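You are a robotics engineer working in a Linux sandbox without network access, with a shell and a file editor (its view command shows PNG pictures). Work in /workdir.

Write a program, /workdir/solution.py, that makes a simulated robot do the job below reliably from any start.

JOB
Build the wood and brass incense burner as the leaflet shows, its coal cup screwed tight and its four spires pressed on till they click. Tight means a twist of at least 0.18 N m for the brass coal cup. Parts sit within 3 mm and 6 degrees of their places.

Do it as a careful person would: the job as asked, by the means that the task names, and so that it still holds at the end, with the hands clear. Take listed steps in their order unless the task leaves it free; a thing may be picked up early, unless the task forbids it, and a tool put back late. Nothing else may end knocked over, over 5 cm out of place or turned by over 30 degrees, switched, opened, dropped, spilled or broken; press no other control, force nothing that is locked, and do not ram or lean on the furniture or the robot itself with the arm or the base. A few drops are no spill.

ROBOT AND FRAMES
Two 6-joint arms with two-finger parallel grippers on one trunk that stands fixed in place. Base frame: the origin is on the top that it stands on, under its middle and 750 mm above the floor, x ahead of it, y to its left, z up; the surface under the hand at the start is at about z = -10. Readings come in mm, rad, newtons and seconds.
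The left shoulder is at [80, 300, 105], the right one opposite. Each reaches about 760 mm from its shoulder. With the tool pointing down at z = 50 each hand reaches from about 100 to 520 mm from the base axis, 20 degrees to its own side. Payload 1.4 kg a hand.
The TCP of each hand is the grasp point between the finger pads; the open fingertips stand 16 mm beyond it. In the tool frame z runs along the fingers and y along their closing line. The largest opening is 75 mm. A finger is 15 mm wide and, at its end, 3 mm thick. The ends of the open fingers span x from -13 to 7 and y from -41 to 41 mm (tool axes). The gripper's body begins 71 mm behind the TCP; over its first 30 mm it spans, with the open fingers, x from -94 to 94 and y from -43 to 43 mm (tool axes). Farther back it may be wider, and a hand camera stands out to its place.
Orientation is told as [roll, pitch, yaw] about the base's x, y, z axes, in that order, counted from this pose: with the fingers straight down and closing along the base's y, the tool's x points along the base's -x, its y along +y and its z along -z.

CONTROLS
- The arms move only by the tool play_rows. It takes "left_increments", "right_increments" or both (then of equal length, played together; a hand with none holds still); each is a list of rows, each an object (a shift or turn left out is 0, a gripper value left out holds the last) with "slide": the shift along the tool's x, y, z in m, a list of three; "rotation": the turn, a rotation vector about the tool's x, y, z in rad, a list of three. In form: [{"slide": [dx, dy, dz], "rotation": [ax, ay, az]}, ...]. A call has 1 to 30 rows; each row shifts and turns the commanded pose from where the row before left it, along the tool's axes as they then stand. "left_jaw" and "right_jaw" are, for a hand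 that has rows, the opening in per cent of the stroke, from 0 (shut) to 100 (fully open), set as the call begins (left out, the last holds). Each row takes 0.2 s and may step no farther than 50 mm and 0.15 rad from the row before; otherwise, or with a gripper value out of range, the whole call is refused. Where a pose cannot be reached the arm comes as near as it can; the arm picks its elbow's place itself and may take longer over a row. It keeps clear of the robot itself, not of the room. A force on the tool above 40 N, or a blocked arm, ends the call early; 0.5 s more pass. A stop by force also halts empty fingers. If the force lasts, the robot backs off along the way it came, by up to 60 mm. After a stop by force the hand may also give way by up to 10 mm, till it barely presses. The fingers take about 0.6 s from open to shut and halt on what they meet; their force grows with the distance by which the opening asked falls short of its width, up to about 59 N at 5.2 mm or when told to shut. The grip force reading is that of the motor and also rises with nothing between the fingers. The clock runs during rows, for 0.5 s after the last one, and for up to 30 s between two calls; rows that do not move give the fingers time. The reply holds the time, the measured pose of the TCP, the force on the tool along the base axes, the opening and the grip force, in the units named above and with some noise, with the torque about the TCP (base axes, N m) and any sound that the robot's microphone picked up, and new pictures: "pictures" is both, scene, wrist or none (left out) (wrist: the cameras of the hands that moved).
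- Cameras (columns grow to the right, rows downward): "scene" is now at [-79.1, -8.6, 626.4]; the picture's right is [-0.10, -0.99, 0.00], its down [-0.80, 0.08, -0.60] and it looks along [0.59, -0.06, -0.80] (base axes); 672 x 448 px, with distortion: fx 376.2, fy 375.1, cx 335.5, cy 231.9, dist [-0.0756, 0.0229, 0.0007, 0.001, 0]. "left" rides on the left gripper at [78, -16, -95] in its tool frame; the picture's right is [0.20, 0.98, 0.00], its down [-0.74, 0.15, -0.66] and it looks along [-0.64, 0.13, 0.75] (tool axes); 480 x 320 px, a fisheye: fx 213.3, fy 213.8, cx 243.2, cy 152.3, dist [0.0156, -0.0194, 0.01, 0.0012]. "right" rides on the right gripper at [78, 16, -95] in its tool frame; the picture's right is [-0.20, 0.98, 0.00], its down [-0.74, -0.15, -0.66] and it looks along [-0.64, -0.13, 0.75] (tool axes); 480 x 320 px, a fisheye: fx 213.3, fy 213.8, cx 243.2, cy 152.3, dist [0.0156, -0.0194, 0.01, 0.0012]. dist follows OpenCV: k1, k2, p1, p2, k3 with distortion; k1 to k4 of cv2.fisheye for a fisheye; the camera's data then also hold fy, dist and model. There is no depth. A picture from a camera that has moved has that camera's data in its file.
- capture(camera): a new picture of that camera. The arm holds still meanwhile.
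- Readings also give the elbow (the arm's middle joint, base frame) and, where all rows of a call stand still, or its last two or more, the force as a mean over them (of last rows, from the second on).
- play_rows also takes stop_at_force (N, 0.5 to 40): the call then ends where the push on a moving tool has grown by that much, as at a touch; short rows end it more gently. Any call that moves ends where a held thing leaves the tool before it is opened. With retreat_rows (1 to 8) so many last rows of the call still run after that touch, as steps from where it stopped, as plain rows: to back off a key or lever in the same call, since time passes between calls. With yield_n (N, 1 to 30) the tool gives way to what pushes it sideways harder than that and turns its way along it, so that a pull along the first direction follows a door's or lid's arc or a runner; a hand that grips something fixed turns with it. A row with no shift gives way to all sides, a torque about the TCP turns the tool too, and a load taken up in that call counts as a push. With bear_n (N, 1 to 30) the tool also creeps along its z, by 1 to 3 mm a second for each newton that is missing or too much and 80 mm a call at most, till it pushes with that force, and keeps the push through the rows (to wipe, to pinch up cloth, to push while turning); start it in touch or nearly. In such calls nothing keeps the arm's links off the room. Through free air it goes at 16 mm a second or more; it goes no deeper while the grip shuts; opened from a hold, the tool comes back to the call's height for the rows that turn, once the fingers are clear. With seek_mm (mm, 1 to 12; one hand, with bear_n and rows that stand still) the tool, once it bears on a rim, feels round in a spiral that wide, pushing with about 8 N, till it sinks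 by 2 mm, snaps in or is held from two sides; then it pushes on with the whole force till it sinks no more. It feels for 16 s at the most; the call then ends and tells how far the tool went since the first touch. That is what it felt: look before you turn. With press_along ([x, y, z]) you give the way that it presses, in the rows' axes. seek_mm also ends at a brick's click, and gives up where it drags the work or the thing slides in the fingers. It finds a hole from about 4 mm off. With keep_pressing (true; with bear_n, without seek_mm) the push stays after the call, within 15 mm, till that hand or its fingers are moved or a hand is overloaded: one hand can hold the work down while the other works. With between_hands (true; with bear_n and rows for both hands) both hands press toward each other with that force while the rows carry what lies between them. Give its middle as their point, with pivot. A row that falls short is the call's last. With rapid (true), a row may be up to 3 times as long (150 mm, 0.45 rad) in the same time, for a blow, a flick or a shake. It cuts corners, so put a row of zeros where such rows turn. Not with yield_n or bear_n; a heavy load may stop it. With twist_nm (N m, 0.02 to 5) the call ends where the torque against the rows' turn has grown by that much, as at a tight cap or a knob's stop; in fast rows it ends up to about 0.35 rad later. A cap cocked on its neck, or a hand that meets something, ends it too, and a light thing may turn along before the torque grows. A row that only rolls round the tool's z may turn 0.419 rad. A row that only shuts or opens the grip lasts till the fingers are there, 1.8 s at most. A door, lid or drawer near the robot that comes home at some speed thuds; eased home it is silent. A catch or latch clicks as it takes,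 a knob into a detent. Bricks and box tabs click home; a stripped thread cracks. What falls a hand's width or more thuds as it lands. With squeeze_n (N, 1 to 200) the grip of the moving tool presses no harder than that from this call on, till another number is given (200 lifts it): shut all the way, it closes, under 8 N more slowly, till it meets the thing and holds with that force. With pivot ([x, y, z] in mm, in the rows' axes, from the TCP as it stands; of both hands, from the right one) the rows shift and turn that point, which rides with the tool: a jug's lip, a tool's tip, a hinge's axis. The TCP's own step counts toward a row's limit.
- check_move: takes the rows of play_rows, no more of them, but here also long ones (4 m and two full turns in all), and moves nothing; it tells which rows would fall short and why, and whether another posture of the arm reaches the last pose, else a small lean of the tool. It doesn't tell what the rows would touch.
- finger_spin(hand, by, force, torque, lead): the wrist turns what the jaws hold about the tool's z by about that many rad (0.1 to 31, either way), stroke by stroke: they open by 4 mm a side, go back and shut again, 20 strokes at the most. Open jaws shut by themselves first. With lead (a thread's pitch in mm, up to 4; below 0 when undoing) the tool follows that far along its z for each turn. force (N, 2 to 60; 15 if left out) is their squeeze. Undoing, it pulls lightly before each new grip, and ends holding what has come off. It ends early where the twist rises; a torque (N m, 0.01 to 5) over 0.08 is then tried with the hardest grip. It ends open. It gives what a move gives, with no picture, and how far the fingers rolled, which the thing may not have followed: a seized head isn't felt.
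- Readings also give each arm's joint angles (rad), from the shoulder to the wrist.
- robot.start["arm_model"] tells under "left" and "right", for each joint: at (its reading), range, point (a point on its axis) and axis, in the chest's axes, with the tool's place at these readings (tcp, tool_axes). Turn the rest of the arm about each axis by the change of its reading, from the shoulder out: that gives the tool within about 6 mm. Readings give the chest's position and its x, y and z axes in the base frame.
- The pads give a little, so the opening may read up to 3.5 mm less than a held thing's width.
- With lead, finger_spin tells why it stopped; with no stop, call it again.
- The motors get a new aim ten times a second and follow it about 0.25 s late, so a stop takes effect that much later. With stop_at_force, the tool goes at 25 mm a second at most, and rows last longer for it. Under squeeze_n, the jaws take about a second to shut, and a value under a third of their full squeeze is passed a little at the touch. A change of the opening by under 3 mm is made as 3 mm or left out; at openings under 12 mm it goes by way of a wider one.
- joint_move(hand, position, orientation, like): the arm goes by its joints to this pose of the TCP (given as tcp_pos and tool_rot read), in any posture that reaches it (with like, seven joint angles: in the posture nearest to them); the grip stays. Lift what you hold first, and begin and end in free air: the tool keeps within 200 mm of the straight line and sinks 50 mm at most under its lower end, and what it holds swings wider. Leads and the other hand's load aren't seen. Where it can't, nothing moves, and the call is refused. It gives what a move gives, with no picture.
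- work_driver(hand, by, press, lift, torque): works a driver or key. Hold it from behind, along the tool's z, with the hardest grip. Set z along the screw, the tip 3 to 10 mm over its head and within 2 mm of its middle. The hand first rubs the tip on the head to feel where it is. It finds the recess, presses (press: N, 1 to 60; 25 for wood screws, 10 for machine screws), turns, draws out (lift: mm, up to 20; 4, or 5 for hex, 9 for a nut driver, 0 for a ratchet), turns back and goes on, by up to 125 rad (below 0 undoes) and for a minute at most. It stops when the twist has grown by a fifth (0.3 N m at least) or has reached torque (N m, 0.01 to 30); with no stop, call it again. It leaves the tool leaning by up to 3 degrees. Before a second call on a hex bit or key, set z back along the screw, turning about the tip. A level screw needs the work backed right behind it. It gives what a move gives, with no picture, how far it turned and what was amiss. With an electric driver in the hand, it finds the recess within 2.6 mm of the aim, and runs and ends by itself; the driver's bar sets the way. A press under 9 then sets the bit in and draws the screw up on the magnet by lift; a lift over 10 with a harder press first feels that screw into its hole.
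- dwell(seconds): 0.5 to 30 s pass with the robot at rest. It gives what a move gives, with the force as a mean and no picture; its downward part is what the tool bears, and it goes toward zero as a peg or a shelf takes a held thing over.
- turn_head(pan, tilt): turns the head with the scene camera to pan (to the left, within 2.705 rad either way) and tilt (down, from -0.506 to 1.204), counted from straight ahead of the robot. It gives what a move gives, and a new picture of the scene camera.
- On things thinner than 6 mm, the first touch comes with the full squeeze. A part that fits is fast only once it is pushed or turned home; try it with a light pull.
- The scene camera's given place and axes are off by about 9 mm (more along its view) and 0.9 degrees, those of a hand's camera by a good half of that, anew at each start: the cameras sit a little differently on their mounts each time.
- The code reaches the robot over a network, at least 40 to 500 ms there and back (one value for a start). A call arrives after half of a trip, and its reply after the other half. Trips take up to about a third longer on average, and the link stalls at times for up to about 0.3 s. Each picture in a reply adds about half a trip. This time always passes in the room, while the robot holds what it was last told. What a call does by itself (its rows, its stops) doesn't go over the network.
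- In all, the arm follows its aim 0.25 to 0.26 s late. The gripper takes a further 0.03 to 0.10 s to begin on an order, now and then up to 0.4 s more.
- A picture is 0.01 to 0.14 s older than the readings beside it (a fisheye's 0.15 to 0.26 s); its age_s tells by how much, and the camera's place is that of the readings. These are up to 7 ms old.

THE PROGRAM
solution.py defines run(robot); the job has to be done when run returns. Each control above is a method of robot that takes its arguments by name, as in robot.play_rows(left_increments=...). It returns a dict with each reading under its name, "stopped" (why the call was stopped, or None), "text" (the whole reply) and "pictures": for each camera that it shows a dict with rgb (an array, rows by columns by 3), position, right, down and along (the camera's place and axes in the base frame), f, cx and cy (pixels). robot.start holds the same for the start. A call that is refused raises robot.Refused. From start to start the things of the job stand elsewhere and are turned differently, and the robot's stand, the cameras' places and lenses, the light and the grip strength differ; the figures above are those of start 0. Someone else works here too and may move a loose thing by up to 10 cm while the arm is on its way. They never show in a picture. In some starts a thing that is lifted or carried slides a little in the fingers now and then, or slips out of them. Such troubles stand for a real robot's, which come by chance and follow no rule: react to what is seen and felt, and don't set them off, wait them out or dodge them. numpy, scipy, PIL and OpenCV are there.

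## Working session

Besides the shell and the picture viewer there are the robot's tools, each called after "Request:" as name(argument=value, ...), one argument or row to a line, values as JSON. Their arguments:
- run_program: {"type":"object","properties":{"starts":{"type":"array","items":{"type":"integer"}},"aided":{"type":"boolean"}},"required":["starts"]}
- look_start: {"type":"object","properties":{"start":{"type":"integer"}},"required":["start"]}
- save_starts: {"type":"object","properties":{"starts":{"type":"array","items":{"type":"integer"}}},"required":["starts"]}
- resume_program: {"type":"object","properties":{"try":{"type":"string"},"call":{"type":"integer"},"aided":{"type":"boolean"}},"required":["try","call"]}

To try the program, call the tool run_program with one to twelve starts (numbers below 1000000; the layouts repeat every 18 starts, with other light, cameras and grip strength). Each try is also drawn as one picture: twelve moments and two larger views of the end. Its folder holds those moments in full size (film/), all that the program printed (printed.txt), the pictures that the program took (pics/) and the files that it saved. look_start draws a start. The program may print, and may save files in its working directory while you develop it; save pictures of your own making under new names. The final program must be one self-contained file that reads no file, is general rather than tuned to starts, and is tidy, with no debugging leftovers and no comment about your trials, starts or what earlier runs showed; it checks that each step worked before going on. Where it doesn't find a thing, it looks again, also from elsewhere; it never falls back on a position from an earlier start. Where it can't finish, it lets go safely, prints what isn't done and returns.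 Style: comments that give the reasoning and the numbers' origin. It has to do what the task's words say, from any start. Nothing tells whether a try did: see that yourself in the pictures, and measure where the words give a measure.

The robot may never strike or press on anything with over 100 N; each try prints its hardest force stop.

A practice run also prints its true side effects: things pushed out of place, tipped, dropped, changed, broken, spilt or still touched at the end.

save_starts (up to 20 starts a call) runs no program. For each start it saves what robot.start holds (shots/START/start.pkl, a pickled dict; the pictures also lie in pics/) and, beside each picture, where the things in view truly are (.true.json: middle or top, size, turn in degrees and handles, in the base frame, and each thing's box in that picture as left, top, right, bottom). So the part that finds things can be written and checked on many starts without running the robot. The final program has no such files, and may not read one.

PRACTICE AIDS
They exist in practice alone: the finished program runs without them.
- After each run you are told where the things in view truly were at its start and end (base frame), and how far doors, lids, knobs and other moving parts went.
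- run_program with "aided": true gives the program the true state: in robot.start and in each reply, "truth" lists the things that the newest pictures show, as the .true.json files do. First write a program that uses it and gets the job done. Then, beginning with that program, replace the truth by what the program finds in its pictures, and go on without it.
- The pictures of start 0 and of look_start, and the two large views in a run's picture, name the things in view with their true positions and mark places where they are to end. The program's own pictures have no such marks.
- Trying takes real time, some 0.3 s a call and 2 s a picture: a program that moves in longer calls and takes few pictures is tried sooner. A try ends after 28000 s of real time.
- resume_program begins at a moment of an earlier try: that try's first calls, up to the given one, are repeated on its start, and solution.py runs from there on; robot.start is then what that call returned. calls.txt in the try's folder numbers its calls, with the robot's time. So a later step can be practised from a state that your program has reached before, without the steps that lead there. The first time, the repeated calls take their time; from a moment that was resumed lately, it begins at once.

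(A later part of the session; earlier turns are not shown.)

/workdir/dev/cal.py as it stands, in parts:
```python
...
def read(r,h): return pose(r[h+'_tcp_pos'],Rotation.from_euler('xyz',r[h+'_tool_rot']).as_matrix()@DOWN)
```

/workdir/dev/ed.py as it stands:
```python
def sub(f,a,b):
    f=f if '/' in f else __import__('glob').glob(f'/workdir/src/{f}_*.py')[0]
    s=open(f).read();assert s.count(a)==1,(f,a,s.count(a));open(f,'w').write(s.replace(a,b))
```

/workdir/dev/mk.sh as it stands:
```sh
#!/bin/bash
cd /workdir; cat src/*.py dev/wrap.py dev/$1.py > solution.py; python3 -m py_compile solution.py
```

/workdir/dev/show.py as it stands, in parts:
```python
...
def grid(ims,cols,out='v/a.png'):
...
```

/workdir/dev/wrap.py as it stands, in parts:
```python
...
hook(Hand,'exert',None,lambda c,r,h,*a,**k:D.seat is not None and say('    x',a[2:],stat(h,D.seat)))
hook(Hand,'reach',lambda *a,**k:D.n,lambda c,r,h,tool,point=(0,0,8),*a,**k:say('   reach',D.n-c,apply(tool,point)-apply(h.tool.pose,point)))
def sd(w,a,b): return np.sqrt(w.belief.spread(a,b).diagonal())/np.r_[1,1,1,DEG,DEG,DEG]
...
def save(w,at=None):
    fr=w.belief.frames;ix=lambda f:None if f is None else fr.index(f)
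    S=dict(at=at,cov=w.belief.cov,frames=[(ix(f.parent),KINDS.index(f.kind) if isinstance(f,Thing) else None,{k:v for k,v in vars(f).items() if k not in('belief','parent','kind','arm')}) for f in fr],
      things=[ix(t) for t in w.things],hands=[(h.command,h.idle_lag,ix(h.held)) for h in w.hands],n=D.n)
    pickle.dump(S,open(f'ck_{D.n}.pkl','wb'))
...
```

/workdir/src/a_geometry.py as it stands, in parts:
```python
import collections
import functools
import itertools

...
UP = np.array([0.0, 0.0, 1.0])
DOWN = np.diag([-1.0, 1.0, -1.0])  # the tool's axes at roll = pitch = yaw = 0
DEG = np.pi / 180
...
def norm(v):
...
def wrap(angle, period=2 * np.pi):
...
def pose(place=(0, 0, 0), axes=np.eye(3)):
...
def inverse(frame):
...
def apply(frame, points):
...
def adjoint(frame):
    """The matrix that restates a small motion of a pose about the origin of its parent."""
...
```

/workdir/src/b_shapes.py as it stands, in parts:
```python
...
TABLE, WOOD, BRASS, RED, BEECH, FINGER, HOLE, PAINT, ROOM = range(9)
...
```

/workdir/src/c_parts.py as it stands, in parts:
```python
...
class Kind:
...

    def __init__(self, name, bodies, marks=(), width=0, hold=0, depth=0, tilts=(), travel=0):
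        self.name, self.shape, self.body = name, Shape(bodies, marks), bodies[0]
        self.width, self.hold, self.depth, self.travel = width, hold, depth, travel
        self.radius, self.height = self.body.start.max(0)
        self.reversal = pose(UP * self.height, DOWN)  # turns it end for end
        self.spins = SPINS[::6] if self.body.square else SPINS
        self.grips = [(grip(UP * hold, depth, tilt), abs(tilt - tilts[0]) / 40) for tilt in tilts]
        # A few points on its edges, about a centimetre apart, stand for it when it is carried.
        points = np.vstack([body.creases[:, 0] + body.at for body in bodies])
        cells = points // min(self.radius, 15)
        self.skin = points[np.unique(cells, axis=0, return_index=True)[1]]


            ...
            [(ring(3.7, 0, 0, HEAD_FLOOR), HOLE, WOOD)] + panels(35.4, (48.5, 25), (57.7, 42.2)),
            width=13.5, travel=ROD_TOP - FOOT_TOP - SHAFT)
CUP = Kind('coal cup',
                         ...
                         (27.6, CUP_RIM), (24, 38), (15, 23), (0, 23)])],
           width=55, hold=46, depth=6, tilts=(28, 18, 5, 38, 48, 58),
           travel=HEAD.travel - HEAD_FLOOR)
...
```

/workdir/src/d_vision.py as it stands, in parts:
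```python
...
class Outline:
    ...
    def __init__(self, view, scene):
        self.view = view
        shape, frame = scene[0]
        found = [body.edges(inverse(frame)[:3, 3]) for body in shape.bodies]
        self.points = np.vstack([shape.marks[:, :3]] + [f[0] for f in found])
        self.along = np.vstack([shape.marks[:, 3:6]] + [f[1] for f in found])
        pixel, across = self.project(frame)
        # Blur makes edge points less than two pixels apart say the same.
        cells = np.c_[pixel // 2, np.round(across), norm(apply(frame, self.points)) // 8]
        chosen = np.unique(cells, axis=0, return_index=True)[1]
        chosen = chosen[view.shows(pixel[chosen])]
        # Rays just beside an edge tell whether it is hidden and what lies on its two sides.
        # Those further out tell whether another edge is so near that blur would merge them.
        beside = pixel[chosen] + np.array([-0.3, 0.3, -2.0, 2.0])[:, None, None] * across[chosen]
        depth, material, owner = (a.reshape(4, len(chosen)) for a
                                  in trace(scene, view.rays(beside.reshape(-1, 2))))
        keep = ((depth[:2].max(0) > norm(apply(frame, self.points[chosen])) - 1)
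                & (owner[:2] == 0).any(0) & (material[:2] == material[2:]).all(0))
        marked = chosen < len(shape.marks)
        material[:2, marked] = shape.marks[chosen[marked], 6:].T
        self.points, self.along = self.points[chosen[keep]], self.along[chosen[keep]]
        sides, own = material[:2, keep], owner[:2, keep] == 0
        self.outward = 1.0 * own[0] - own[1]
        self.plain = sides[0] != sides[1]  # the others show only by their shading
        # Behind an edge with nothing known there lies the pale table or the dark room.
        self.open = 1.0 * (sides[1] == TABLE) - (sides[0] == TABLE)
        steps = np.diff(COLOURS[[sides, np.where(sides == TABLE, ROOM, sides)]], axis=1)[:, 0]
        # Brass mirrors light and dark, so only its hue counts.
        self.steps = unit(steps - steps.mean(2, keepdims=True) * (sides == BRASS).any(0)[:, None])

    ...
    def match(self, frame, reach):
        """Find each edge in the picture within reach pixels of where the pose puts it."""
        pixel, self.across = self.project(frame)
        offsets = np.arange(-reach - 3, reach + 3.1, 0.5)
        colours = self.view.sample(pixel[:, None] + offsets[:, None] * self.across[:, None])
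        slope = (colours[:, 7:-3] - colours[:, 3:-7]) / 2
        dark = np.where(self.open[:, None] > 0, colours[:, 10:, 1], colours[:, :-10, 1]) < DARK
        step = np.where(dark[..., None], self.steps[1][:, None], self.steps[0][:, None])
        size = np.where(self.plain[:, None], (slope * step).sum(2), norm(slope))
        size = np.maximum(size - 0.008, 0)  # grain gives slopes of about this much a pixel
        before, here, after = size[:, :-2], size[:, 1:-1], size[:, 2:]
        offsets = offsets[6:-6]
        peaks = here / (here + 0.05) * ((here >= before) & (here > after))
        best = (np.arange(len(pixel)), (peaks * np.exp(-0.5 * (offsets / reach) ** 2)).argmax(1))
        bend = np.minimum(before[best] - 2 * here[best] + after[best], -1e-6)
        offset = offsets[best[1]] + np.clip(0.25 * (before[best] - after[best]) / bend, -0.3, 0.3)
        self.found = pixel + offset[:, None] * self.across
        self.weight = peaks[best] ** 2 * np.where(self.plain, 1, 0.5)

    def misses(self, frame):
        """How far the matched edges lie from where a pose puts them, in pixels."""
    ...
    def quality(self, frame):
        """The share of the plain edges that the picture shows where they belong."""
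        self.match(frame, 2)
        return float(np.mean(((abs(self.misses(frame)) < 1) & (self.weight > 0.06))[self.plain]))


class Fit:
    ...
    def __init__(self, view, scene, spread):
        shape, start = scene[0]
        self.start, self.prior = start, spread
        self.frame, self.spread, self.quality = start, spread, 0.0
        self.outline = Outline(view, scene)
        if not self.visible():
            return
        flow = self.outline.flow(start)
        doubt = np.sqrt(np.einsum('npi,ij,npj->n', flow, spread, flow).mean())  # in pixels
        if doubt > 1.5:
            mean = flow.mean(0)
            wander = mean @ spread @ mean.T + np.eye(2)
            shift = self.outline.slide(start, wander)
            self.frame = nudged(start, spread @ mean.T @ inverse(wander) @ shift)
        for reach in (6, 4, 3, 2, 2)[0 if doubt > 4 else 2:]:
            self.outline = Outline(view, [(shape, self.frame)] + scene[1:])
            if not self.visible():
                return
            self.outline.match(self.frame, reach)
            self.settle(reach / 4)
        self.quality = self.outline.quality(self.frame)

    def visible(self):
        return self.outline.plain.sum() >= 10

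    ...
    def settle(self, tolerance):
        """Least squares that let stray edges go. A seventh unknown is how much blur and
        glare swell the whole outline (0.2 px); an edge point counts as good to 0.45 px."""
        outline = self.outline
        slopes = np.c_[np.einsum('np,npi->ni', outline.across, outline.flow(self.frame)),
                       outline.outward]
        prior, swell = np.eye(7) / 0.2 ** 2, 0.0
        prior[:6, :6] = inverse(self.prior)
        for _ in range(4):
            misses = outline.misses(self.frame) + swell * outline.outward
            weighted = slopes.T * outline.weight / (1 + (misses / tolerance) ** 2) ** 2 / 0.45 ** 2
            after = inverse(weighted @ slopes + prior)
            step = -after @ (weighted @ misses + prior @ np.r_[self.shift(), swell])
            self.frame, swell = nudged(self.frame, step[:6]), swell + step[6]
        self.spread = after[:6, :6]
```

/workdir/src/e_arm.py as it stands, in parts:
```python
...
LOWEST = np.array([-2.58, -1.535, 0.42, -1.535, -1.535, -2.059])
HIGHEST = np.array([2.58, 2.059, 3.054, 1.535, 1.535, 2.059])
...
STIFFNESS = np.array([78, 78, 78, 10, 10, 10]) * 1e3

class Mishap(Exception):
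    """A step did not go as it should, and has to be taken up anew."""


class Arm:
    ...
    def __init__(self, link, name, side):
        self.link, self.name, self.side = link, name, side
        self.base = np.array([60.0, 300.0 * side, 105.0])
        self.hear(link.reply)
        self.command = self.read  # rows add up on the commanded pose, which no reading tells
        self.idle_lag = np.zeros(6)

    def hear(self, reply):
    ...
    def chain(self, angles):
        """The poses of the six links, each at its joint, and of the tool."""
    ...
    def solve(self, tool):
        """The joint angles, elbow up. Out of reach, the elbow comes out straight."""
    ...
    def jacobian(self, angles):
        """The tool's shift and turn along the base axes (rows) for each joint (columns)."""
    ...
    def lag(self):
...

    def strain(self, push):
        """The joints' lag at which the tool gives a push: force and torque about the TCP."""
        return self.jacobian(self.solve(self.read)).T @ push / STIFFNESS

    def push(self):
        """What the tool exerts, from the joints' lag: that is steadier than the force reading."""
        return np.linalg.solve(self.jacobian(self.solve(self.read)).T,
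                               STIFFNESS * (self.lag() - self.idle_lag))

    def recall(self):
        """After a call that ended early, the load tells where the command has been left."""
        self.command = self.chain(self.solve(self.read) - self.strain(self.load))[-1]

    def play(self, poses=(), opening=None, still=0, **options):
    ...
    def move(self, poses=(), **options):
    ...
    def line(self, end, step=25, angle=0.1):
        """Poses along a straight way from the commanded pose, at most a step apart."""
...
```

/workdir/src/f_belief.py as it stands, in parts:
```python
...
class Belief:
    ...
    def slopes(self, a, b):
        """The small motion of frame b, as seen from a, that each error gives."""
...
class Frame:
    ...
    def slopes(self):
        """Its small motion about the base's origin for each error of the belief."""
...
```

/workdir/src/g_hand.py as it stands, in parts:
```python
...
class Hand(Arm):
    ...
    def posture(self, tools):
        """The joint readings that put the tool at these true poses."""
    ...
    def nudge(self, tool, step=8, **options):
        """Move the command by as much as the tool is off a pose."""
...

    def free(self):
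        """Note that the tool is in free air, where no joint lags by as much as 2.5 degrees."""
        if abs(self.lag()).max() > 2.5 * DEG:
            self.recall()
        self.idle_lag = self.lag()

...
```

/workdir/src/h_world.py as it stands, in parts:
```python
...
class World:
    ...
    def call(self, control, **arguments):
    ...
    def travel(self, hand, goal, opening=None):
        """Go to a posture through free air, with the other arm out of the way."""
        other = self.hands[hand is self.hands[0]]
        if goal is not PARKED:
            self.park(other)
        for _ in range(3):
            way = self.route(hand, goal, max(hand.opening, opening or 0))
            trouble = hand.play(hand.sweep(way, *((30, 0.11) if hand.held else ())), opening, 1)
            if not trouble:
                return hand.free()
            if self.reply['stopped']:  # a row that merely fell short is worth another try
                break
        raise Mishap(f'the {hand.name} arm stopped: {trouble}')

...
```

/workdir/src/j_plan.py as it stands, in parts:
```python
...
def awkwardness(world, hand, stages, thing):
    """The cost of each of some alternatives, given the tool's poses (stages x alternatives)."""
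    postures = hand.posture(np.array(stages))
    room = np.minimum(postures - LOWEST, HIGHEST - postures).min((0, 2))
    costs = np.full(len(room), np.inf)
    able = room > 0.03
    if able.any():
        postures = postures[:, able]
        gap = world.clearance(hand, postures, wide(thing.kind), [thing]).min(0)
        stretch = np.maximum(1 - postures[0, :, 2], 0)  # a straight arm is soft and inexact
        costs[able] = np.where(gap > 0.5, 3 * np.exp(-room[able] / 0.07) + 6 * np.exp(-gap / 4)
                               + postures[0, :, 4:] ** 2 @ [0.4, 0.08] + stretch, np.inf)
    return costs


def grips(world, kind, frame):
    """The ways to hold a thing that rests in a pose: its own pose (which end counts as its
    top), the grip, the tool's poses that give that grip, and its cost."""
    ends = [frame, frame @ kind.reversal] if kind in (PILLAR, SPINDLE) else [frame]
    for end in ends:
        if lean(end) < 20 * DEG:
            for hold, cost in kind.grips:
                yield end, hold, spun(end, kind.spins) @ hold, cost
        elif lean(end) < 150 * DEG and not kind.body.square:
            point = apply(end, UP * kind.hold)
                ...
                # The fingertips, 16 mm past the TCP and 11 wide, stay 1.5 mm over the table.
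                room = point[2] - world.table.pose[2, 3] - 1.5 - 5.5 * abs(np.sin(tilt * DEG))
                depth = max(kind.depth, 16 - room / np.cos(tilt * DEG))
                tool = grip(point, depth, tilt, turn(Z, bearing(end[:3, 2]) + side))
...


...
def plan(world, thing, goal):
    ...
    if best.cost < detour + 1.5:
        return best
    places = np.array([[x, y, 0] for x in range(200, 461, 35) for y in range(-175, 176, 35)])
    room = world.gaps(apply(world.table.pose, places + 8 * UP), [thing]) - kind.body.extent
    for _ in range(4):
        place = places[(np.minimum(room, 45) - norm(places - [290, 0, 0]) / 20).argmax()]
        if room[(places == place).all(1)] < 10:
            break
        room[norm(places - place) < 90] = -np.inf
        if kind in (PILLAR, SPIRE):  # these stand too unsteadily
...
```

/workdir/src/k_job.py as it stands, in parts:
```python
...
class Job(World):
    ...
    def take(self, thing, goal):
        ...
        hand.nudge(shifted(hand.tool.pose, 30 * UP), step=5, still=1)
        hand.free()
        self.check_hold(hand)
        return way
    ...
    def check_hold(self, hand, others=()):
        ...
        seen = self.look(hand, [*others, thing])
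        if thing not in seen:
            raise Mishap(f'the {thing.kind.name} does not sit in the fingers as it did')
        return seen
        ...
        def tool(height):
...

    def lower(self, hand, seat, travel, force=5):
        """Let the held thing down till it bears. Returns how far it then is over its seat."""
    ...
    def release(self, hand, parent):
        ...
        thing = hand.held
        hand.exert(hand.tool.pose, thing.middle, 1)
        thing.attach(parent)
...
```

```bash
cd /workdir && cut -c1-200 runs/011*/log.txt | grep -v '\[\['
```

```text
1 1s jm [ 2.3 3.1 -1.2 0.3 -0.6 -0.1] [-2.5 0.4 -2.9]
3 9s left mean [-3.1 1.5 -2.5 1.8 3.4 -0.7] half [-0.5 1. 1.3 3.2 0.8 1.3]
5 17s left mean [-0.1 -0.8 -2.5 0.4 1.2 1.2] half [ 1.2 5.9 -11.9 8.6 2.2 3.4]
7 24s left mean [ 0.6 1.9 -1.7 0.2 -0.4 -0.4] half [ 2.2 5.4 -2.2 4.7 1.5 1.4]
8 25s jm [ 2. 7. -3.9 5. 0.9 0.7] [-0.1 -0.2 -0.4]
9 26s jm [ 1. -0.9 0. 0.3 -0.9 -0.1] [ 0.7 -0.1 0.3]
9 26s Traceback (most recent call last): File "solution.py", line 1560, in run main(w) ~~~~^^^ File "solution.py", line 1570, in main jm(shifted(h.read,[0,0,30])) ~~^^^^^^^^^^^^^^^^^^^^^^^^^^ File "so
9 26s END
1 1s jm [-0.7 4.4 -4.2 3.2 -0. 0.7] [ 1.7 -0.7 0.7]
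3 9s left mean [-4.5 1.4 -0.3 -0.3 4.2 -1.2] half [-3.2 4.1 1.1 2.6 4.6 1.3]
5 17s left mean [ 1. -0.1 1. -3. -1.3 -1.1] half [ 1. -0.6 3.6 -0.7 2.9 3.1]
7 23s left mean [-0.9 -1.6 -0.3 -1.4 1.9 0. ] half [ 2.8 3.5 -1. 1.8 1.7 1.1]
8 24s jm [ 0.5 1.4 -0.6 -0.5 3.4 0.9] [ 0.9 -0.3 0.6]
9 25s jm [ 0.8 -0.2 0.2 -0.5 0.3 0.4] [ 0.6 -0.1 0.3]
9 25s Traceback (most recent call last): File "solution.py", line 1560, in run main(w) ~~~~^^^ File "solution.py", line 1570, in main jm(shifted(h.read,[0,0,30])) ~~^^^^^^^^^^^^^^^^^^^^^^^^^^ File "so
9 25s END
1 1s jm [ 0.9 2.8 -2.2 1.1 -0. 0.2] [-2.1 -0.4 -0.5]
3 9s left mean [-0.5 2.6 -3. -0.2 1.1 -0.4] half [-2.8 1. 3.4 0.8 3.4 1.5]
5 17s left mean [ 0.4 2.3 -5.1 3.6 -0.9 -0.8] half [ 2.1 8.1 -10.6 5.9 2.9 2. ]
7 24s left mean [ 2. 0.2 -0.5 -0.9 -1.4 -2.7] half [0.1 2.8 0.3 4.9 2.5 3.6]
8 25s jm [ 2.1 3. -0.3 4. 1.1 0.9] [-0.8 -0.3 0.4]
9 26s jm [ 0.8 -0.6 0.3 -0.7 -0.5 -0.2] [-0.7 0.8 -0.9]
10 27s jm [ -0.8 7.9 -16. 12.1 0. -0.4] [-3.2 -0.2 -1.7]
12 36s right mean [ -2.5 12.4 -15.8 7.6 1.7 -0.8] half [0.6 0.5 2.9 3.8 2.1 2.5]
14 43s right mean [ -0.6 23.3 -46.9 25. -0.2 -0.2] half [ 1.2 4.1 -5.2 3.9 4.7 2.5]
16 50s right mean [ -0.2 6.4 -13.8 9.9 0.8 0.5] half [ 0.6 5. -1.1 4.1 4. 4.1]
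17 51s jm [-0.5 2. -3.2 3.1 4.6 4. ] [-2.1 -0.4 -3.1]
18 52s jm [ 1. 0.7 -0.7 0.8 -1.2 -0.5] [ 0.5 -0.7 -0.5]
18 52s END
```

```bash
cd /workdir && python3 - <<'E'
exec(open('dev/ed.py').read())
sub('e','''        self.idle_lag = np.zeros(6)
''','''        self.adrift = True  # so it is only roughly known at first, and after a stop
''')
sub('e','''    def strain(self, push):
        """The joints' lag at which the tool gives a push: force and torque about the TCP."""
        return self.jacobian(self.solve(self.read)).T @ push / STIFFNESS

    def push(self):
        """What the tool exerts, from the joints' lag: that is steadier than the force reading."""
        return np.linalg.solve(self.jacobian(self.solve(self.read)).T,
                               STIFFNESS * (self.lag() - self.idle_lag))

    def recall(self):
        """After a call that ended early, the load tells where the command has been left."""
        self.command = self.chain(self.solve(self.read) - self.strain(self.load))[-1]
''','''    def give(self, point=(0, 0, 0)):
        """The joints' lag (rows) for each force and torque that a point of the tool exerts."""
        shift = adjoint(pose(-self.read[:3, :3] @ point))
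        return (shift @ self.jacobian(self.solve(self.read)) / STIFFNESS).T

    def recall(self):
        """After a call that ended early, the load tells where the command has been left."""
        self.command = self.chain(self.solve(self.read) - self.give() @ self.load)[-1]
        self.adrift = True

    def anchor(self):
        """In free air, a joint_move to the commanded pose makes sure of it again. That control
        falls short near the joints' ends."""
        if self.adrift and room(self.solve(self.command)) > 0.15:
            angles = Rotation.from_matrix(self.command[:3, :3] @ DOWN).as_euler('xyz')
            with contextlib.suppress(self.link.robot.Refused):
                self.link.call('joint_move', hand=self.name, position=self.command[:3, 3].tolist(),
                               orientation=angles.tolist(),
                               like=self.link.reply[self.name + '_joint angles'])
                self.adrift = False
''')
sub('e','''class Mishap(Exception):''','''def room(postures):
    """How far postures are from the nearest end of a joint."""
    return np.minimum(postures - LOWEST, HIGHEST - postures).min(-1)


class Mishap(Exception):''')
sub('a','import collections\n','import collections\nimport contextlib\n')
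s=open('src/g_hand.py').read()
i=s.index('    def free(self):')
s=s[:i]+'''    def burden(self):
        """The joints' lag under the weight of the held thing."""
        if not self.held:
            return 0
        kind = self.held.kind
        return self.give(apply(self.held.local, kind.body.middle))[:, Z] * kind.weight

    def push(self):
        """The force and torque that the held thing's lower end exerts, or else the fingertips.

        The joints' lag tells this better than the force reading. Friction blurs it by 0.3
        degrees and the command by 0.7 mm, so the likeliest push is taken, not the exact one."""
        give = self.give(self.held.local[:3, 3] if self.held else 8 * UP)
        likely = np.diag([4.0, 4, 15, 100, 100, 300]) ** 2
        blur = inverse(self.jacobian(self.solve(self.read)))[:, :3] * (3 if self.adrift else 0.7)
        spread = give @ likely @ give.T + blur @ blur.T + np.eye(6) * (0.3 * DEG) ** 2
        return likely @ give.T @ inverse(spread) @ (self.lag() - self.burden())

    def reach(self, tool, point=(0, 0, 8), within=0.6):
        """Bring a point of the tool to its place, though the joints stick and slip."""
        for _ in range(8):
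            if norm(apply(tool, point) - apply(self.tool.pose, point)) < within:
                break
            self.nudge(tool)
            if norm(self.push()[:3]) > 7:
                raise Mishap(f'the {self.name} hand met something on its way')

    def exert(self, tool, point, force, twist=0.0, **options):
        """Keep a pose while a point of the tool presses down, and twists about the vertical.

        A command that merely went deeper would make the soft wrist push sideways too."""
        strain = self.give(point) @ np.r_[-force * UP, twist * UP]
        angles = np.clip(self.posture(tool) + self.burden() + strain, LOWEST, HIGHEST)
        self.move(self.line(self.chain(angles)[-1], 3, 0.02), still=1, **options)


'''
open('src/g_hand.py','w').write(s)
sub('h','return hand.free()','return hand.anchor()')
s=open('src/k_job.py').read().replace('        hand.free()\n','').replace('hand.exert(hand.tool.pose, thing.middle, 1)','hand.exert(hand.tool.pose, thing.local[:3, 3], thing.kind.weight + 0.5)');open('src/k_job.py','w').write(s)
sub('j','''    room = np.minimum(postures - LOWEST, HIGHEST - postures).min((0, 2))
    costs = np.full(len(room), np.inf)
    able = room > 0.03''','''    spare = room(postures).min(0)
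    costs = np.full(len(spare), np.inf)
    able = spare > 0.03''')
sub('j','np.exp(-room[able]','np.exp(-spare[able]')
s=open('src/j_plan.py').read().replace('room = world.gaps','free = world.gaps').replace('np.minimum(room, 45)','np.minimum(free, 45)').replace('room[(places','free[(places').replace('room[norm','free[norm').replace('room = point[2]','height = point[2]').replace('16 - room /','16 - height /');open('src/j_plan.py','w').write(s)
sub('c','tilts=(), travel=0):','tilts=(), travel=0,\n                 weight=0.3):')
sub('c','''        self.radius, self.height =''','''        self.weight = weight
        self.radius, self.height =''')
sub('c','width=13.5,','width=13.5, weight=1.8,')
sub('c','width=55,','width=55, weight=1.5,')
s=open('dev/wrap.py').read().replace('h.idle_lag','h.adrift').replace("apply(h.tool.pose,point)))","apply(h.tool.pose,point),'push',h.push()[:3]))");open('dev/wrap.py','w').write(s)
E
dev/mk.sh m1
```

```text
(no output)
```

Request:
run_program(
  starts=[4],
  aided=true,
)

```text
start 4: the program ran to its end; ended at 152 s after 104 calls; force stops 0; side effects: mab pillar1 is still touched; picture: runs/012_start4/film.png
truly, at the start (base frame, mm): incense burner foot middle [284.0, -118.0, 68.0], turned 11.0 degrees; turned pillar middle [373.0, 164.0, 44.0], turned -90.0 degrees; turned pillar middle [373.0, 112.0, 44.0], turned -90.0 degrees; turned pillar middle [321.0, 164.0, 44.0], turned -90.0 degrees; turned pillar middle [321.0, 112.0, 44.0], turned -90.0 degrees; red middle spindle middle [359.0, 292.0, 24.0], turned -28.0 degrees; incense burner head middle [249.0, -399.0, 20.0], turned -147.0 degrees; pierced brass dome middle [513.0, -202.0, 17.0], turned 109.0 degrees; brass coal cup middle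 [522.0, -103.0, 19.0], turned 49.0 degrees; brass corner spire middle [335.0, -11.0, 0.0], turned -158.0 degrees; brass corner spire middle [323.0, 239.0, 0.0], turned 90.0 degrees; brass corner spire middle [158.0, 38.0, 0.0], turned 113.0 degrees; brass corner spire middle [310.0, 316.0, 0.0], turned 32.0 degrees; pillar holder middle [347.0, 138.0, 2.0], turned -90.0 degrees; leaflet middle [597.0, 206.0, 125.0], turned -107.0 degrees; tin of brass polish middle [647.0, -496.0, 6.0], turned -84.0 degrees
truly, at the end (base frame, mm): incense burner foot middle [284.0, -118.0, 68.0], turned 11.0 degrees; turned pillar middle [319.0, -142.0, 78.0], turned -94.0 degrees; turned pillar middle [312.0, -83.0, 104.0], turned 177.0 degrees; turned pillar middle [320.0, 164.0, 44.0], turned -90.0 degrees; turned pillar middle [320.0, 112.0, 44.0], turned -90.0 degrees; red middle spindle middle [285.0, -119.0, 78.0], turned -94.0 degrees; incense burner head middle [249.0, -399.0, 20.0], turned -147.0 degrees; pierced brass dome middle [513.0, -202.0, 17.0], turned 109.0 degrees; brass coal cup middle [522.0, -103.0, 19.0], turned 49.0 degrees; brass corner spire middle [335.0, -11.0, 0.0], turned -158.0 degrees; brass corner spire middle [323.0, 239.0, 0.0], turned 90.0 degrees; brass corner spire middle [158.0, 38.0, 0.0], turned 113.0 degrees; brass corner spire middle [310.0, 316.0, 0.0], turned 32.0 degrees; pillar holder middle [346.0, 138.0, 2.0], turned -90.0 degrees; leaflet middle [597.0, 206.0, 125.0], turned -107.0 degrees
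Mishap('the pillar does not sit in the fingers as it did')
```

```bash
cd /workdir && cut -c1-200 runs/012*/log.txt | tail -n +8
```

```text
16 29s reach 2 [ 0.4 -0.5 -0.2] push [-0.2 -0.1 0.6]
17 32s grasp left spind tilt 30.01 push [-0.1 -0. 0. ] tq [-0.2 0.1 2.3] F [ 0.7 -0.5 -0.4] w 24.1
19 34s   pic5 l: spind+89(0.7,-0.1)
22 42s   pic6 l: foot+98(2.4,-8.3) spind+76(0.0,0.0)
23 42s   pic7 s: foot+86(0.0,-0.0) spind+96(0.7,0.5)
25 45s reach 2 [ 0.1 0.2 -0.7] push [-0.2 0.2 0.5]
26 45s   pic8 l: foot+92(0.7,-0.7) spind+85(0.0,-0.0)
30 49s reach 4 [-0.1 -0.3 -0.2] push [-0. 0.2 0.4]
30 49s lower off [ -0.3 0. 100.4] [-0.1 0. 0. ] push [-0. 0.2 0.4] tq [-0.3 0.4 -1.7] F [-0.1 -0. 1.2] w 24.1 sd [1.1 1.1 1.2 0.4 0.4 5.4]
31 50s n off [ 0.2 -1.3 97.3] [-0.1 0. -0.1] push [0.1 0.3 0.5] tq [-0.5 1.2 -1.8] F [-3.3 6.4 -3.9] w 24.1
32 51s n off [ 0.2 0.1 94.9] [-0.1 0. 0. ] push [0.1 0.3 0.5] tq [-0.2 0.4 -1.4] F [-0.8 1.7 -0.7] w 24.1
33 52s n off [ 0.2 0.2 93.9] [0.1 0.1 0. ] push [0.2 0.1 0.2] tq [-1.2 1.4 -2.6] F [-0.2 0.9 -0.7] w 24.1
34 54s n off [-0.3 0.9 76.3] [0.1 0.1 0. ] push [-0.1 0.3 0.9] tq [-1. 1.4 -2. ] F [-0.1 0.3 0.2] w 24.1
35 55s n off [-0.7 0.3 62.3] [0.1 0.1 0. ] push [-0. 0.1 0.6] tq [-1.7 2.5 -3.1] F [-0.8 3.2 -1.8] w 24.1
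36 56s n off [ 0.3 -0. 48.3] [-0. 0. -0.1] push [0.1 0. 0.4] tq [-2.6 2.7 -3.1] F [-0.6 2.4 -2.2] w 24.1
37 57s n off [-0.5 0.3 31.9] [-0.1 0.1 -0.1] push [-0. 0.1 0.8] tq [-2.1 1.6 -0.6] F [-1. 3.8 -1.2] w 24.1
38 59s n off [-0.3 0.1 17.9] [ 0. -0.4 -0.1] push [-0. 0.2 0.4] tq [-0.4 0.3 1.5] F [-1.2 1.6 -0.3] w 24.1
39 60s n off [0.5 0.2 9.3] [ 0.2 -0.5 -0.1] push [ 0.2 -0.4 -1.1] tq [-0.2 -0.5 4. ] F [-0.3 0.7 -0.1] w 24.1
40 61s n off [0.2 0. 4.3] [ 0.1 -0.1 0.3] push [ 0.2 -0.3 -1.2] tq [-0.2 0.5 -1. ] F [ 1. -0. 0.2] w 24.1
41 62s n off [-0.6 1.1 0.3] [0. 0.1 0.2] push [ 0.1 -0.2 -0.9] tq [ 0.6 -0.5 -2. ] F [ 0.1 1.9 -0.7] w 24.1
42 64s n off [ 0.1 -0.1 0.2] [ 0.1 -0.1 -0. ] push [ 0.3 -0.6 -1.8] tq [-0.7 0.8 -3.5] F [ 0.1 1.2 -2.7] w 24.1
43 65s n off [ 0.4 -0.1 0.1] [ 0.2 -0.2 -0. ] push [ 0.5 -0.9 -2.7] tq [-1.1 1.2 -3.4] F [-0.3 1.7 -5.4] w 24.1
44 66s n off [ 0.3 0.3 -0.2] [ 0.2 -0.2 0.1] push [ 0.6 -1.2 -3.5] tq [-1.3 1.2 -4.3] F [ 0.8 -0. -5. ] w 24.1
45 67s n off [ 0.6 0.3 -0.3] [ 0.3 -0.4 0.1] push [ 0.7 -1.5 -4.4] tq [-1.1 2.2 -6.3] F [-0.4 -0.4 -2.7] w 24.1
46 68s n off [ 0.6 0.8 -0.5] [ 0.3 -0.3 -0.3] push [ 0.6 -1.7 -5.2] tq [-0.8 2.3 -1. ] F [ 0.9 -1. -4. ] w 24.1
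46 68s lowered -0.45 off [ 0.6 0.8 -0.5] [ 0.3 -0.3 -0.3] push [ 0.6 -1.7 -5.2] tq [-0.8 2.3 -1. ] F [ 0.9 -1. -4. ] w 24.1
50 74s   pic9 l: foot+97(0.1,-0.2) spind+79(0.2,0.1)
50 74s confirmed spind None [ 0.4 0.8 0. 0.1 -0.2 -0.2]
50 74s MOUNT pilla0
50 74s plan pilla0 left 0.47 None 0.06
52 78s   pic10 l: holde+76(1.4,0.3) pilla0+79(0.0,-0.0) pilla1+100(0.1,0.1) pilla2+79(0.1,-0.2) pilla3+100(0.2,0.1) spire1+100(0.2,-0.0)
54 80s   pic11 l: holde+74(0.2,0.1) pilla0+69(0.1,-0.0) pilla1+97(0.1,0.1) pilla2+93(0.0,-0.0) pilla3+100(0.0,-0.0) spire1+90(0.0,0.0)
56 83s reach 1 [-0.8 -0.1 0.4] push [ 0. -0.1 -0.2]
57 83s   pic12 l: holde+73(0.9,0.1) pilla0+78(0.2,-0.1) pilla1+96(0.1,0.0) pilla2+91(0.0,-0.1) pilla3+96(0.0,-0.0)
58 84s reach 1 [-0.8 -0. -0. ] push [-0.2 -0.2 -0. ]
59 87s grasp left pilla0 tilt 31.69 push [-0.1 0. 0.1] tq [-0.2 -0.9 1. ] F [ 0.1 0.7 -1.1] w 16.8
61 89s   pic13 l: pilla0+64(0.3,-0.1)
63 95s   pic14 l: foot+92(1.1,-0.3) spind+81(0.2,-0.6) pilla0+60(0.1,0.0)
64 95s   pic15 s: foot+93(0.0,-0.0) spind+88(0.1,0.1) pilla0?0
66 98s reach 2 [-0.8 0.8 -0.7] push [-0.3 0.2 0.7]
67 98s   pic16 l: foot+85(1.4,-0.6) spind+85(0.2,-0.5) pilla0+57(0.1,-0.0)
75 106s reach 8 [-0.4 0.3 -1.2] push [-0.4 0.3 0.3]
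75 106s lower off [ 0.3 0.5 15.2] [ 0.2 -0.1 -0.1] push [-0.4 0.3 0.3] tq [-0.1 0.8 4.5] F [ 1.5 -0.7 0.9] w 16.8 sd [1.3 1.4 1.2 0.6 0.4 2.1]
76 107s n off [ 0.3 0.2 15.5] [-0. -0.2 -0.1] push [-0.2 0.1 -0.4] tq [ 0.4 -0.9 6.6] F [ 0.6 0.3 -0.6] w 16.8
77 108s n off [ 0.6 -1.9 12.5] [-0.2 -0. 0. ] push [ 0.1 0.1 -0.4] tq [-0. 0. 3.] F [-2.2 3.6 -2. ] w 16.8
78 110s n off [ 0.2 0. 10.7] [-0.2 -0. 0.2] push [ 0.3 -0. -0.5] tq [ 0.4 -1.5 -0.4] F [ 0.2 0.5 -0.8] w 16.8
79 111s n off [-1. 0.5 5.8] [0.1 0.2 0.2] push [-0. 0.1 0.1] tq [ 0.2 -0.4 -2.5] F [-1.2 2.1 -0.2] w 16.8
80 112s n off [-0.7 0.3 2.3] [0.1 0.3 0.2] push [-0. 0. 0.2] tq [-1.1 1.5 -7.1] F [-1.1 1.1 -0.4] w 16.8
81 113s n off [-0.3 0.9 -0.2] [-0. 0.2 -0.2] push [-0.1 -0. 0.2] tq [-1.2 0.6 -1.9] F [-0.7 2.2 -2. ] w 16.8
82 114s n off [-0.3 1. -0.2] [ 0.3 -0.2 -0.2] push [-0. -0.2 -0.5] tq [-0.9 0.2 1.8] F [-0.4 1. -2.2] w 16.8
83 116s n off [-0.2 1.4 0.2] [ 0.5 -0.5 -0.2] push [-0.1 -0.2 -1.4] tq [-0.1 0.3 6.4] F [-3.5 5.6 -4.7] w 16.8
84 117s n off [ 0.2 0.7 -0.5] [ 0.2 -0.2 0.2] push [ 0.1 -0.3 -2. ] tq [-0.4 1. 0.6] F [ 0.9 1.3 -3.4] w 16.8
85 118s n off [ 0.2 0.5 -0.6] [-0. 0. 0.2] push [ 0.5 -0.7 -2.7] tq [-0.9 0.6 -5.8] F [ 0.4 -1.9 -1.4] w 16.8
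86 119s n off [-0.2 1.2 -0.3] [ 0.2 -0.2 -0. ] push [ 0.6 -0.9 -3.6] tq [-0.3 -0.9 -4.6] F [-1.2 6.2 -6.5] w 16.8
87 121s n off [ 0.6 0.5 -0.8] [ 0.3 -0.3 -0.2] push [ 0.7 -1. -4.2] tq [-0.4 0. -1.2] F [ 0.4 1.7 -6.2] w 16.8
88 122s n off [ 0.5 0.7 -1. ] [ 0.3 -0.2 -0.2] push [ 0.7 -1.1 -4.9] tq [-0.3 0. 2.2] F [-0.4 -0.7 -4.4] w 16.8
89 123s n off [ 0.1 1.2 -0.9] [ 0.2 -0.1 -0. ] push [ 0.9 -1.3 -5.7] tq [-0.1 -0.7 2.5] F [ 0.3 0.6 -6.7] w 16.8
89 123s lowered -0.93 off [ 0.1 1.2 -0.9] [ 0.2 -0.1 -0. ] push [ 0.9 -1.3 -5.7] tq [-0.1 -0.7 2.5] F [ 0.3 0.6 -6.7] w 16.8
93 129s   pic17 l: foot+93(0.8,0.0) pilla0+88(1.4,-0.8) spind+92(0.1,-0.2)
93 129s confirmed pilla0 None [ 0.7 0.5 -0.3 0.1 -0.1 -0.1]
93 129s MOUNT pilla1
93 129s plan pilla1 left 0.34 None 0.08
95 135s   pic18 l: holde+82(0.9,-0.0) pilla1+88(0.3,0.1) pilla2+94(0.1,-0.0) pilla3+56(0.1,-0.1)
97 137s   pic19 l: holde+98(0.3,0.2) pilla1+86(0.1,0.1) pilla2+97(0.2,0.1) pilla3+73(0.1,-0.1)
98 140s reach 0 [-0.5 -0.8 -0.2] push [ 0.2 0.1 -0.5]
99 140s   pic20 l: holde+88(0.4,0.2) pilla1+72(0.1,0.0) pilla2+94(0.0,-0.0) pilla3+76(0.0,-0.1)
99 140s reach 0 [-0.4 -0.4 -0.4] push [ 0.2 0.1 -0.5]
100 143s grasp left pilla1 tilt 32.03 push [-0.4 0.2 0.5] tq [-0.6 0.1 -1.2] F [ 0.4 0.2 -0. ] w 16.8
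102 145s   pic21 l: pilla1+69(0.3,0.1)
104 152s   pic22 l: foot+94(2.2,0.6) pilla0+97(1.0,-0.3) spind+57(0.1,0.1) spire0?0 pilla1-17
104 152s MISHAP the pillar does not sit in the fingers as it did
104 152s Traceback (most recent call last): File "solution.py", line 1586, in run main(w) ~~~~^^^ File "solution.py", line 1592, in main fake_survey(w);w.build() ~~~~~~~^^ File "solution.py", line 148
104 152s END
104 152s left [[ 0.2 0.1 0.3 -1.6 -0.1 -2.2] [ 0. -0.3 -0.1 -0.1 -0.2 -0. ] [ 0.1 -0. -0. -0.1 0.1 0. ]] [-4.1 -1.3 0.6] [ 1. -0.6 -0.7]
104 152s right [[0. 0. 0. 0. 0. 0.] [0. 0. 0. 0. 0. 0.] [0. 0. 0. 0. 0. 0.]] [0. 0. 0.] [0. 0. 0.]
```

```bash
cd /workdir && cat > dev/ov.py <<'E'
import sys,glob,cv2;sys.path.insert(0,'dev');from show import grid
d=glob.glob(f'runs/{sys.argv[1]}*')[0];ns=[int(x) for x in sys.argv[2].split(',')]
box=list(map(int,sys.argv[3].split(','))) if len(sys.argv)>3 and sys.argv[3]!='-' else [0,0,1344,896];sc=float(sys.argv[4]) if len(sys.argv)>4 else 1
ims=[]
for n in ns:
    im=cv2.imread(f'{d}/ov_{n:03d}.jpg')[box[1]:box[3],box[0]:box[2]];im=cv2.resize(im,None,fx=sc,fy=sc,interpolation=cv2.INTER_AREA if sc<1 else cv2.INTER_CUBIC);cv2.putText(im,str(n),(4,14),0,.5,(0,255,0),1);ims.append(im)
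grid(ims,int(sys.argv[5]) if len(sys.argv)>5 else len(ims))
E
python3 dev/ov.py 012 16,21,22 300,220,680,640
```

```text
(no output)
```

View /workdir/v/a.png

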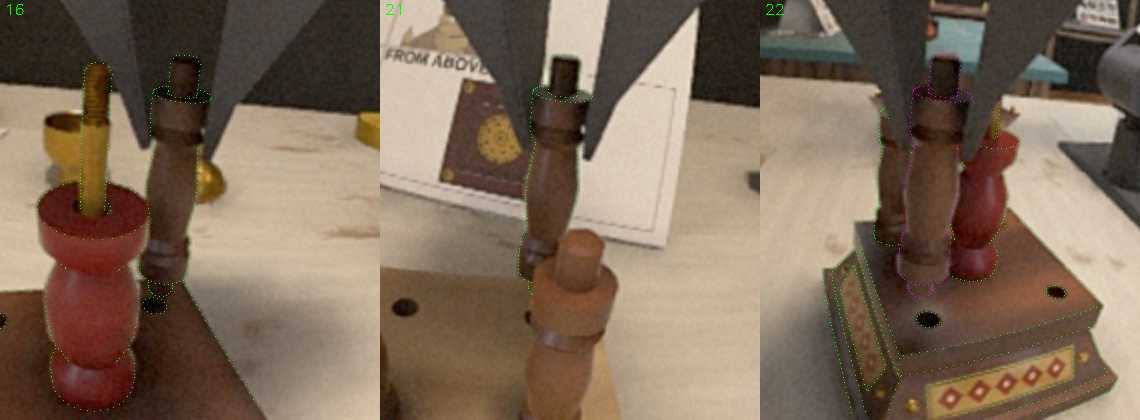

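```bash
cd /workdir && python3 - <<'E'
exec(open('dev/ed.py').read())
sub('d','''        self.plain = sides[0] != sides[1]  # the others show only by their shading
''','''        # Other edges show only by their shading, and shaded wood is as dark as a finger.
        self.wooden = (sides == WOOD).any(0)
        self.plain = (sides[0] != sides[1]) & ~(self.wooden & (sides == FINGER).any(0))
''')
sub('d','''        size = np.where(self.plain[:, None], (slope * step).sum(2), norm(slope))
''','''        plain = self.plain[:, None] & ~(dark & (self.wooden & (self.open != 0))[:, None])
        size = np.where(plain, (slope * step).sum(2), norm(slope))
''')
sub('d','''        self.weight = peaks[best] ** 2 * np.where(self.plain, 1, 0.5)
''','''        self.strength, self.trust = peaks[best], np.where(plain[:, 1:-1][best], 1, 0.5)
''')
sub('d','''        """The share of the plain edges that the picture shows where they belong."""
        self.match(frame, 2)
        return float(np.mean(((abs(self.misses(frame)) < 1) & (self.weight > 0.06))[self.plain]))
''','''        """The share of the edges, above all the plain ones, that lie where they belong."""
        self.match(frame, 2)
        met = (abs(self.misses(frame)) < 1) & (self.strength > 0.25 * self.trust)
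        return float(np.average(met, weights=self.trust ** 2))
''')
sub('d','''            weighted = slopes.T * outline.weight / (1 + (misses / tolerance) ** 2) ** 2 / 0.45 ** 2
''','''            weighted = slopes.T * weights / (1 + (misses / tolerance) ** 2) ** 2
''')
sub('d','''        prior, swell = np.eye(7)''','''        weights = outline.trust * (outline.strength / 0.45) ** 2
        prior, swell = np.eye(7)''')
sub('d',"return self.outline.plain.sum() >= 10","return np.where(self.outline.plain, 1, 0.25).sum() >= 12")
sub('d',"if doubt > 1.5:","if doubt > 1.5 and self.outline.plain.mean() > 0.25:")
sub('k','''        if thing not in seen:
            raise Mishap(f'the {thing.kind.name} does not sit in''','''        if abs(hand.opening - thing.kind.width + 1) > 4:
            raise Mishap(f'the {thing.kind.name} does not sit in''')
sub('k','travel, force=5)','travel, force=3)')
E
dev/mk.sh m1; cat > dev/lg.sh <<'E'
#!/bin/bash
# short log: lg.sh run from to
cd /workdir; awk -v a=${2:-0} -v b=${3:-99999} '$1>=a && $1<=b' runs/$1*/log.txt | grep -v -E "${4:-^[0-9]+ [0-9]+s (n|x|reach|left|right) }" | cut -c1-${5:-190}
E
chmod +x dev/lg.sh
```

```text
(no output)
```

Request:
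run_program(
  starts=[4],
  aided=true,
)

```text
start 4: the program ran to its end; ended at 281 s after 213 calls; force stops 0; side effects: none; picture: runs/013_start4/film.png
truly, at the start (base frame, mm): incense burner foot middle [284.0, -118.0, 68.0], turned 11.0 degrees; turned pillar middle [373.0, 164.0, 44.0], turned -90.0 degrees; turned pillar middle [373.0, 112.0, 44.0], turned -90.0 degrees; turned pillar middle [321.0, 164.0, 44.0], turned -90.0 degrees; turned pillar middle [321.0, 112.0, 44.0], turned -90.0 degrees; red middle spindle middle [359.0, 292.0, 24.0], turned -28.0 degrees; incense burner head middle [249.0, -399.0, 20.0], turned -147.0 degrees; pierced brass dome middle [513.0, -202.0, 17.0], turned 109.0 degrees; brass coal cup middle [522.0, -103.0, 19.0], turned 49.0 degrees; brass corner spire middle [335.0, -11.0, 0.0], turned -158.0 degrees; brass corner spire middle [323.0, 239.0, 0.0], turned 90.0 degrees; brass corner spire middle [158.0, 38.0, 0.0], turned 113.0 degrees; brass corner spire middle [310.0, 316.0, 0.0], turned 32.0 degrees; pillar holder middle [347.0, 138.0, 2.0], turned -90.0 degrees; leaflet middle [597.0, 206.0, 125.0], turned -107.0 degrees; tin of brass polish middle [647.0, -496.0, 6.0], turned -84.0 degrees
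truly, at the end (base frame, mm): incense burner foot middle [284.0, -118.0, 68.0], turned 11.0 degrees; turned pillar middle [320.0, -142.0, 78.0], turned -97.0 degrees; turned pillar middle [307.0, -83.0, 78.0], turned 176.0 degrees; turned pillar middle [261.0, -153.0, 78.0], turned -154.0 degrees; turned pillar middle [249.0, -94.0, 78.0], turned -94.0 degrees; red middle spindle middle [284.0, -118.0, 78.0], turned -88.0 degrees; incense burner head middle [249.0, -399.0, 20.0], turned -147.0 degrees; pierced brass dome middle [513.0, -202.0, 17.0], turned 109.0 degrees; brass coal cup middle [522.0, -103.0, 19.0], turned 49.0 degrees; brass corner spire middle [335.0, -11.0, 0.0], turned -158.0 degrees; brass corner spire middle [323.0, 239.0, 0.0], turned 90.0 degrees; brass corner spire middle [158.0, 38.0, 0.0], turned 113.0 degrees; brass corner spire middle [310.0, 316.0, 0.0], turned 32.0 degrees; pillar holder middle [346.0, 138.0, 2.0], turned -89.0 degrees
Mishap('no hand can bring the head to its place')
```

```bash
cd /workdir && dev/lg.sh 013 85
```

```text
87 121s lowered 0.02 off [ 0.8 -0.6 0. ] [ 0.3 -0.2 -0.3] push [ 0.6 -1. -3.3] tq [-1.2 2. -3.2] F [ 1.2 0.2 -5.9] w 16.8
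91 126s   pic17 l: foot+86(1.0,-0.0) pilla0+90(1.0,0.0) spind+81(0.1,-0.2)
91 126s confirmed pilla0 None [ 0.2 -0.1 0.4 0. 0.1 -0.2]
91 126s MOUNT pilla1
91 126s plan pilla1 left 0.35 None 0.09
93 132s   pic18 l: holde+87(0.7,-0.1) pilla1+93(0.6,0.3) pilla2+90(0.2,0.1) pilla3+74(0.1,-0.2)
95 134s   pic19 l: holde+94(0.2,-0.2) pilla1+83(0.1,-0.1) pilla2+95(0.1,-0.1) pilla3+71(0.1,-0.1)
105 143s   pic20 l: holde+86(0.2,-0.1) pilla1+80(0.1,0.0) pilla2+96(0.1,-0.1) pilla3+77(0.1,-0.1)
106 146s grasp left pilla1 tilt 31.82 push [ 0.1 -0.1 -0.4] tq [ 0.5 -1.2 1.1] F [-0.2 -0.8 -0.3] w 16.8
108 149s   pic21 l: pilla1+91(0.3,0.2)
110 156s   pic22 l: foot+94(3.4,1.3) pilla0+98(0.2,0.1) spind+55(0.3,-0.1) spire0?0 pilla1-39
111 156s   pic23 s: foot+91(0.0,0.1) pilla0+93(0.2,0.0) spind+81(0.0,0.0) spire0+91(0.1,-0.0) pilla1+94(0.4,0.1)
115 160s   pic24 l: foot+96(0.2,-0.0) pilla0+97(0.1,-0.1) spind+63(0.1,0.0) spire0?0 pilla1-43
117 162s lower off [ 0.2 -0.3 14. ] [ 0. -0. 0.1] push [0.1 0.2 0.3] tq [ 0.4 -0.8 0.4] F [-1.1 1.3 -0.3] w 16.8 sd [0.7 1. 0.7 0.8 0.4 2. ]
126 173s lowered 0.19 off [0.3 0.1 0.2] [ 0.2 0.1 -0.2] push [ 0.1 -1.2 -3.4] tq [-1.2 0.6 4.2] F [ 1.1 -3. -1.4] w 16.8
130 178s   pic25 l: foot+90(0.4,-0.3) pilla0+97(0.1,-0.1) pilla1+52(0.2,-0.0) spind+62(0.1,0.1)
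130 178s confirmed pilla1 None [ 0.6 -0.3 0.7 0.1 -0.1 -0.2]
130 178s MOUNT pilla2
130 178s plan pilla2 left 0.41 None 0.08
132 183s   pic26 l: holde+98(0.4,-0.2) pilla2+97(0.3,-0.2) pilla3+97(0.1,-0.2) spire1+64(0.3,0.0)
134 185s   pic27 l: holde+97(1.1,0.1) pilla2+98(0.4,0.1) pilla3+93(0.1,-0.1) spire1-30
141 191s   pic28 l: holde+94(0.2,0.0) pilla2+95(0.1,0.1) pilla3+94(0.1,-0.1)
142 194s grasp left pilla2 tilt 32.07 push [-0.1 -0.1 -0.2] tq [ 0.7 -1.9 1.4] F [0.2 0.2 0.7] w 16.8
144 196s   pic29 l: pilla2+97(0.4,-0.1)
147 205s   pic30 l: foot+83(1.4,0.1) pilla0+97(0.2,-0.3) pilla1+91(0.3,-0.1) spind+61(0.1,-0.1) pilla2+95(0.1,0.1)
148 205s   pic31 s: foot+87(0.0,0.1) pilla0?0 pilla1+87(0.1,0.1) spind+74(0.0,0.0) pilla2+77(0.0,-0.0)
152 209s   pic32 l: foot+77(0.1,0.1) pilla0+97(0.2,-0.1) pilla1+83(0.1,-0.2) spind+63(0.1,-0.1) pilla2+86(0.0,0.1)
160 216s lower off [ 0.7 -0.2 11.3] [-0.2 -0. 0.1] push [-0. -0. -0.1] tq [ 0.8 -2.9 0.8] F [-1.1 1.5 -0.3] w 16.8 sd [1.2 1.2 1.1 0.4 0.4 2. ]
168 226s lowered -0.52 off [-0.2 0.4 -0.5] [ 0.4 0.1 -0.3] push [-0. -1.1 -3.2] tq [-0.9 0.9 3. ] F [ 0.4 -0.4 -1.1] w 16.8
172 231s   pic33 l: foot+76(0.3,-0.4) pilla0+97(0.1,-0.2) pilla1+89(0.0,-0.3) pilla2+92(0.4,0.1) spind+65(0.0,-0.1)
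172 231s confirmed pilla2 None [-0.3 -0.2 -0.2 -0. 0. -0.2]
172 231s MOUNT pilla3
172 231s plan pilla3 left 0.08 None 0.07
174 236s   pic34 l: holde+87(0.9,-0.2) pilla3+90(0.2,-0.2)
176 238s   pic35 l: holde+93(0.2,0.1) pilla3+99(0.1,0.0)
179 241s   pic36 l: holde+97(1.2,-0.1) pilla3+92(0.3,-0.1)
181 245s grasp left pilla3 tilt 31.87 push [-0.1 -0.1 -0.5] tq [-0. -1.2 3.1] F [-0.4 0.9 -0.9] w 16.8
183 247s   pic37 l: pilla3+96(0.5,0.4)
185 252s   pic38 l: foot+92(1.6,0.2) pilla0?0 pilla1+85(0.4,0.3) pilla2+95(0.4,-0.5) spind+54(0.1,-0.1) pilla3-45
186 252s   pic39 s: foot+91(0.0,0.1) pilla0?0 pilla1?0 pilla2+76(0.1,0.0) spind?64 pilla3?77
193 258s   pic40 l: foot+89(0.9,0.4) pilla0?91 pilla1+87(0.1,0.0) pilla2+93(0.2,-0.1) spind-27 pilla3-45
201 266s lower off [-0.4 0.3 12. ] [-0. -0. 0.] push [-0.2 0.4 0.6] tq [ 0.5 -1.7 4.6] F [-0.4 2.9 0.2] w 16.8 sd [1.2 1.3 1. 0.8 0.5 2. ]
209 276s lowered 0.04 off [ 0.6 -0.4 0. ] [ 0.2 -0.2 -0.1] push [ 0.9 -1.2 -3.5] tq [-0.5 -3.9 0.3] F [-0. 0.6 -1.9] w 16.8
213 281s   pic41 l: foot+90(1.5,0.1) pilla0+99(0.1,-0.2) pilla1+90(0.1,0.1) pilla2+97(0.1,-0.0) pilla3+49(0.2,0.1) spind+59(0.0,0.0)
213 281s confirmed pilla3 None [-1.1 0. 0.5 0. 0.8 -0. ]
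213 281s MOUNT head
213 281s plan head None inf None 0.05
213 281s MISHAP no hand can bring the head to its place
213 281s Traceback (most recent call last): File "solution.py", line 1591, in run main(w) ~~~~^^^ File "solution.py", line 1597, in main fake_survey(w);w.build() ~~~~~~~^^ File "solution.py"
213 281s END
```

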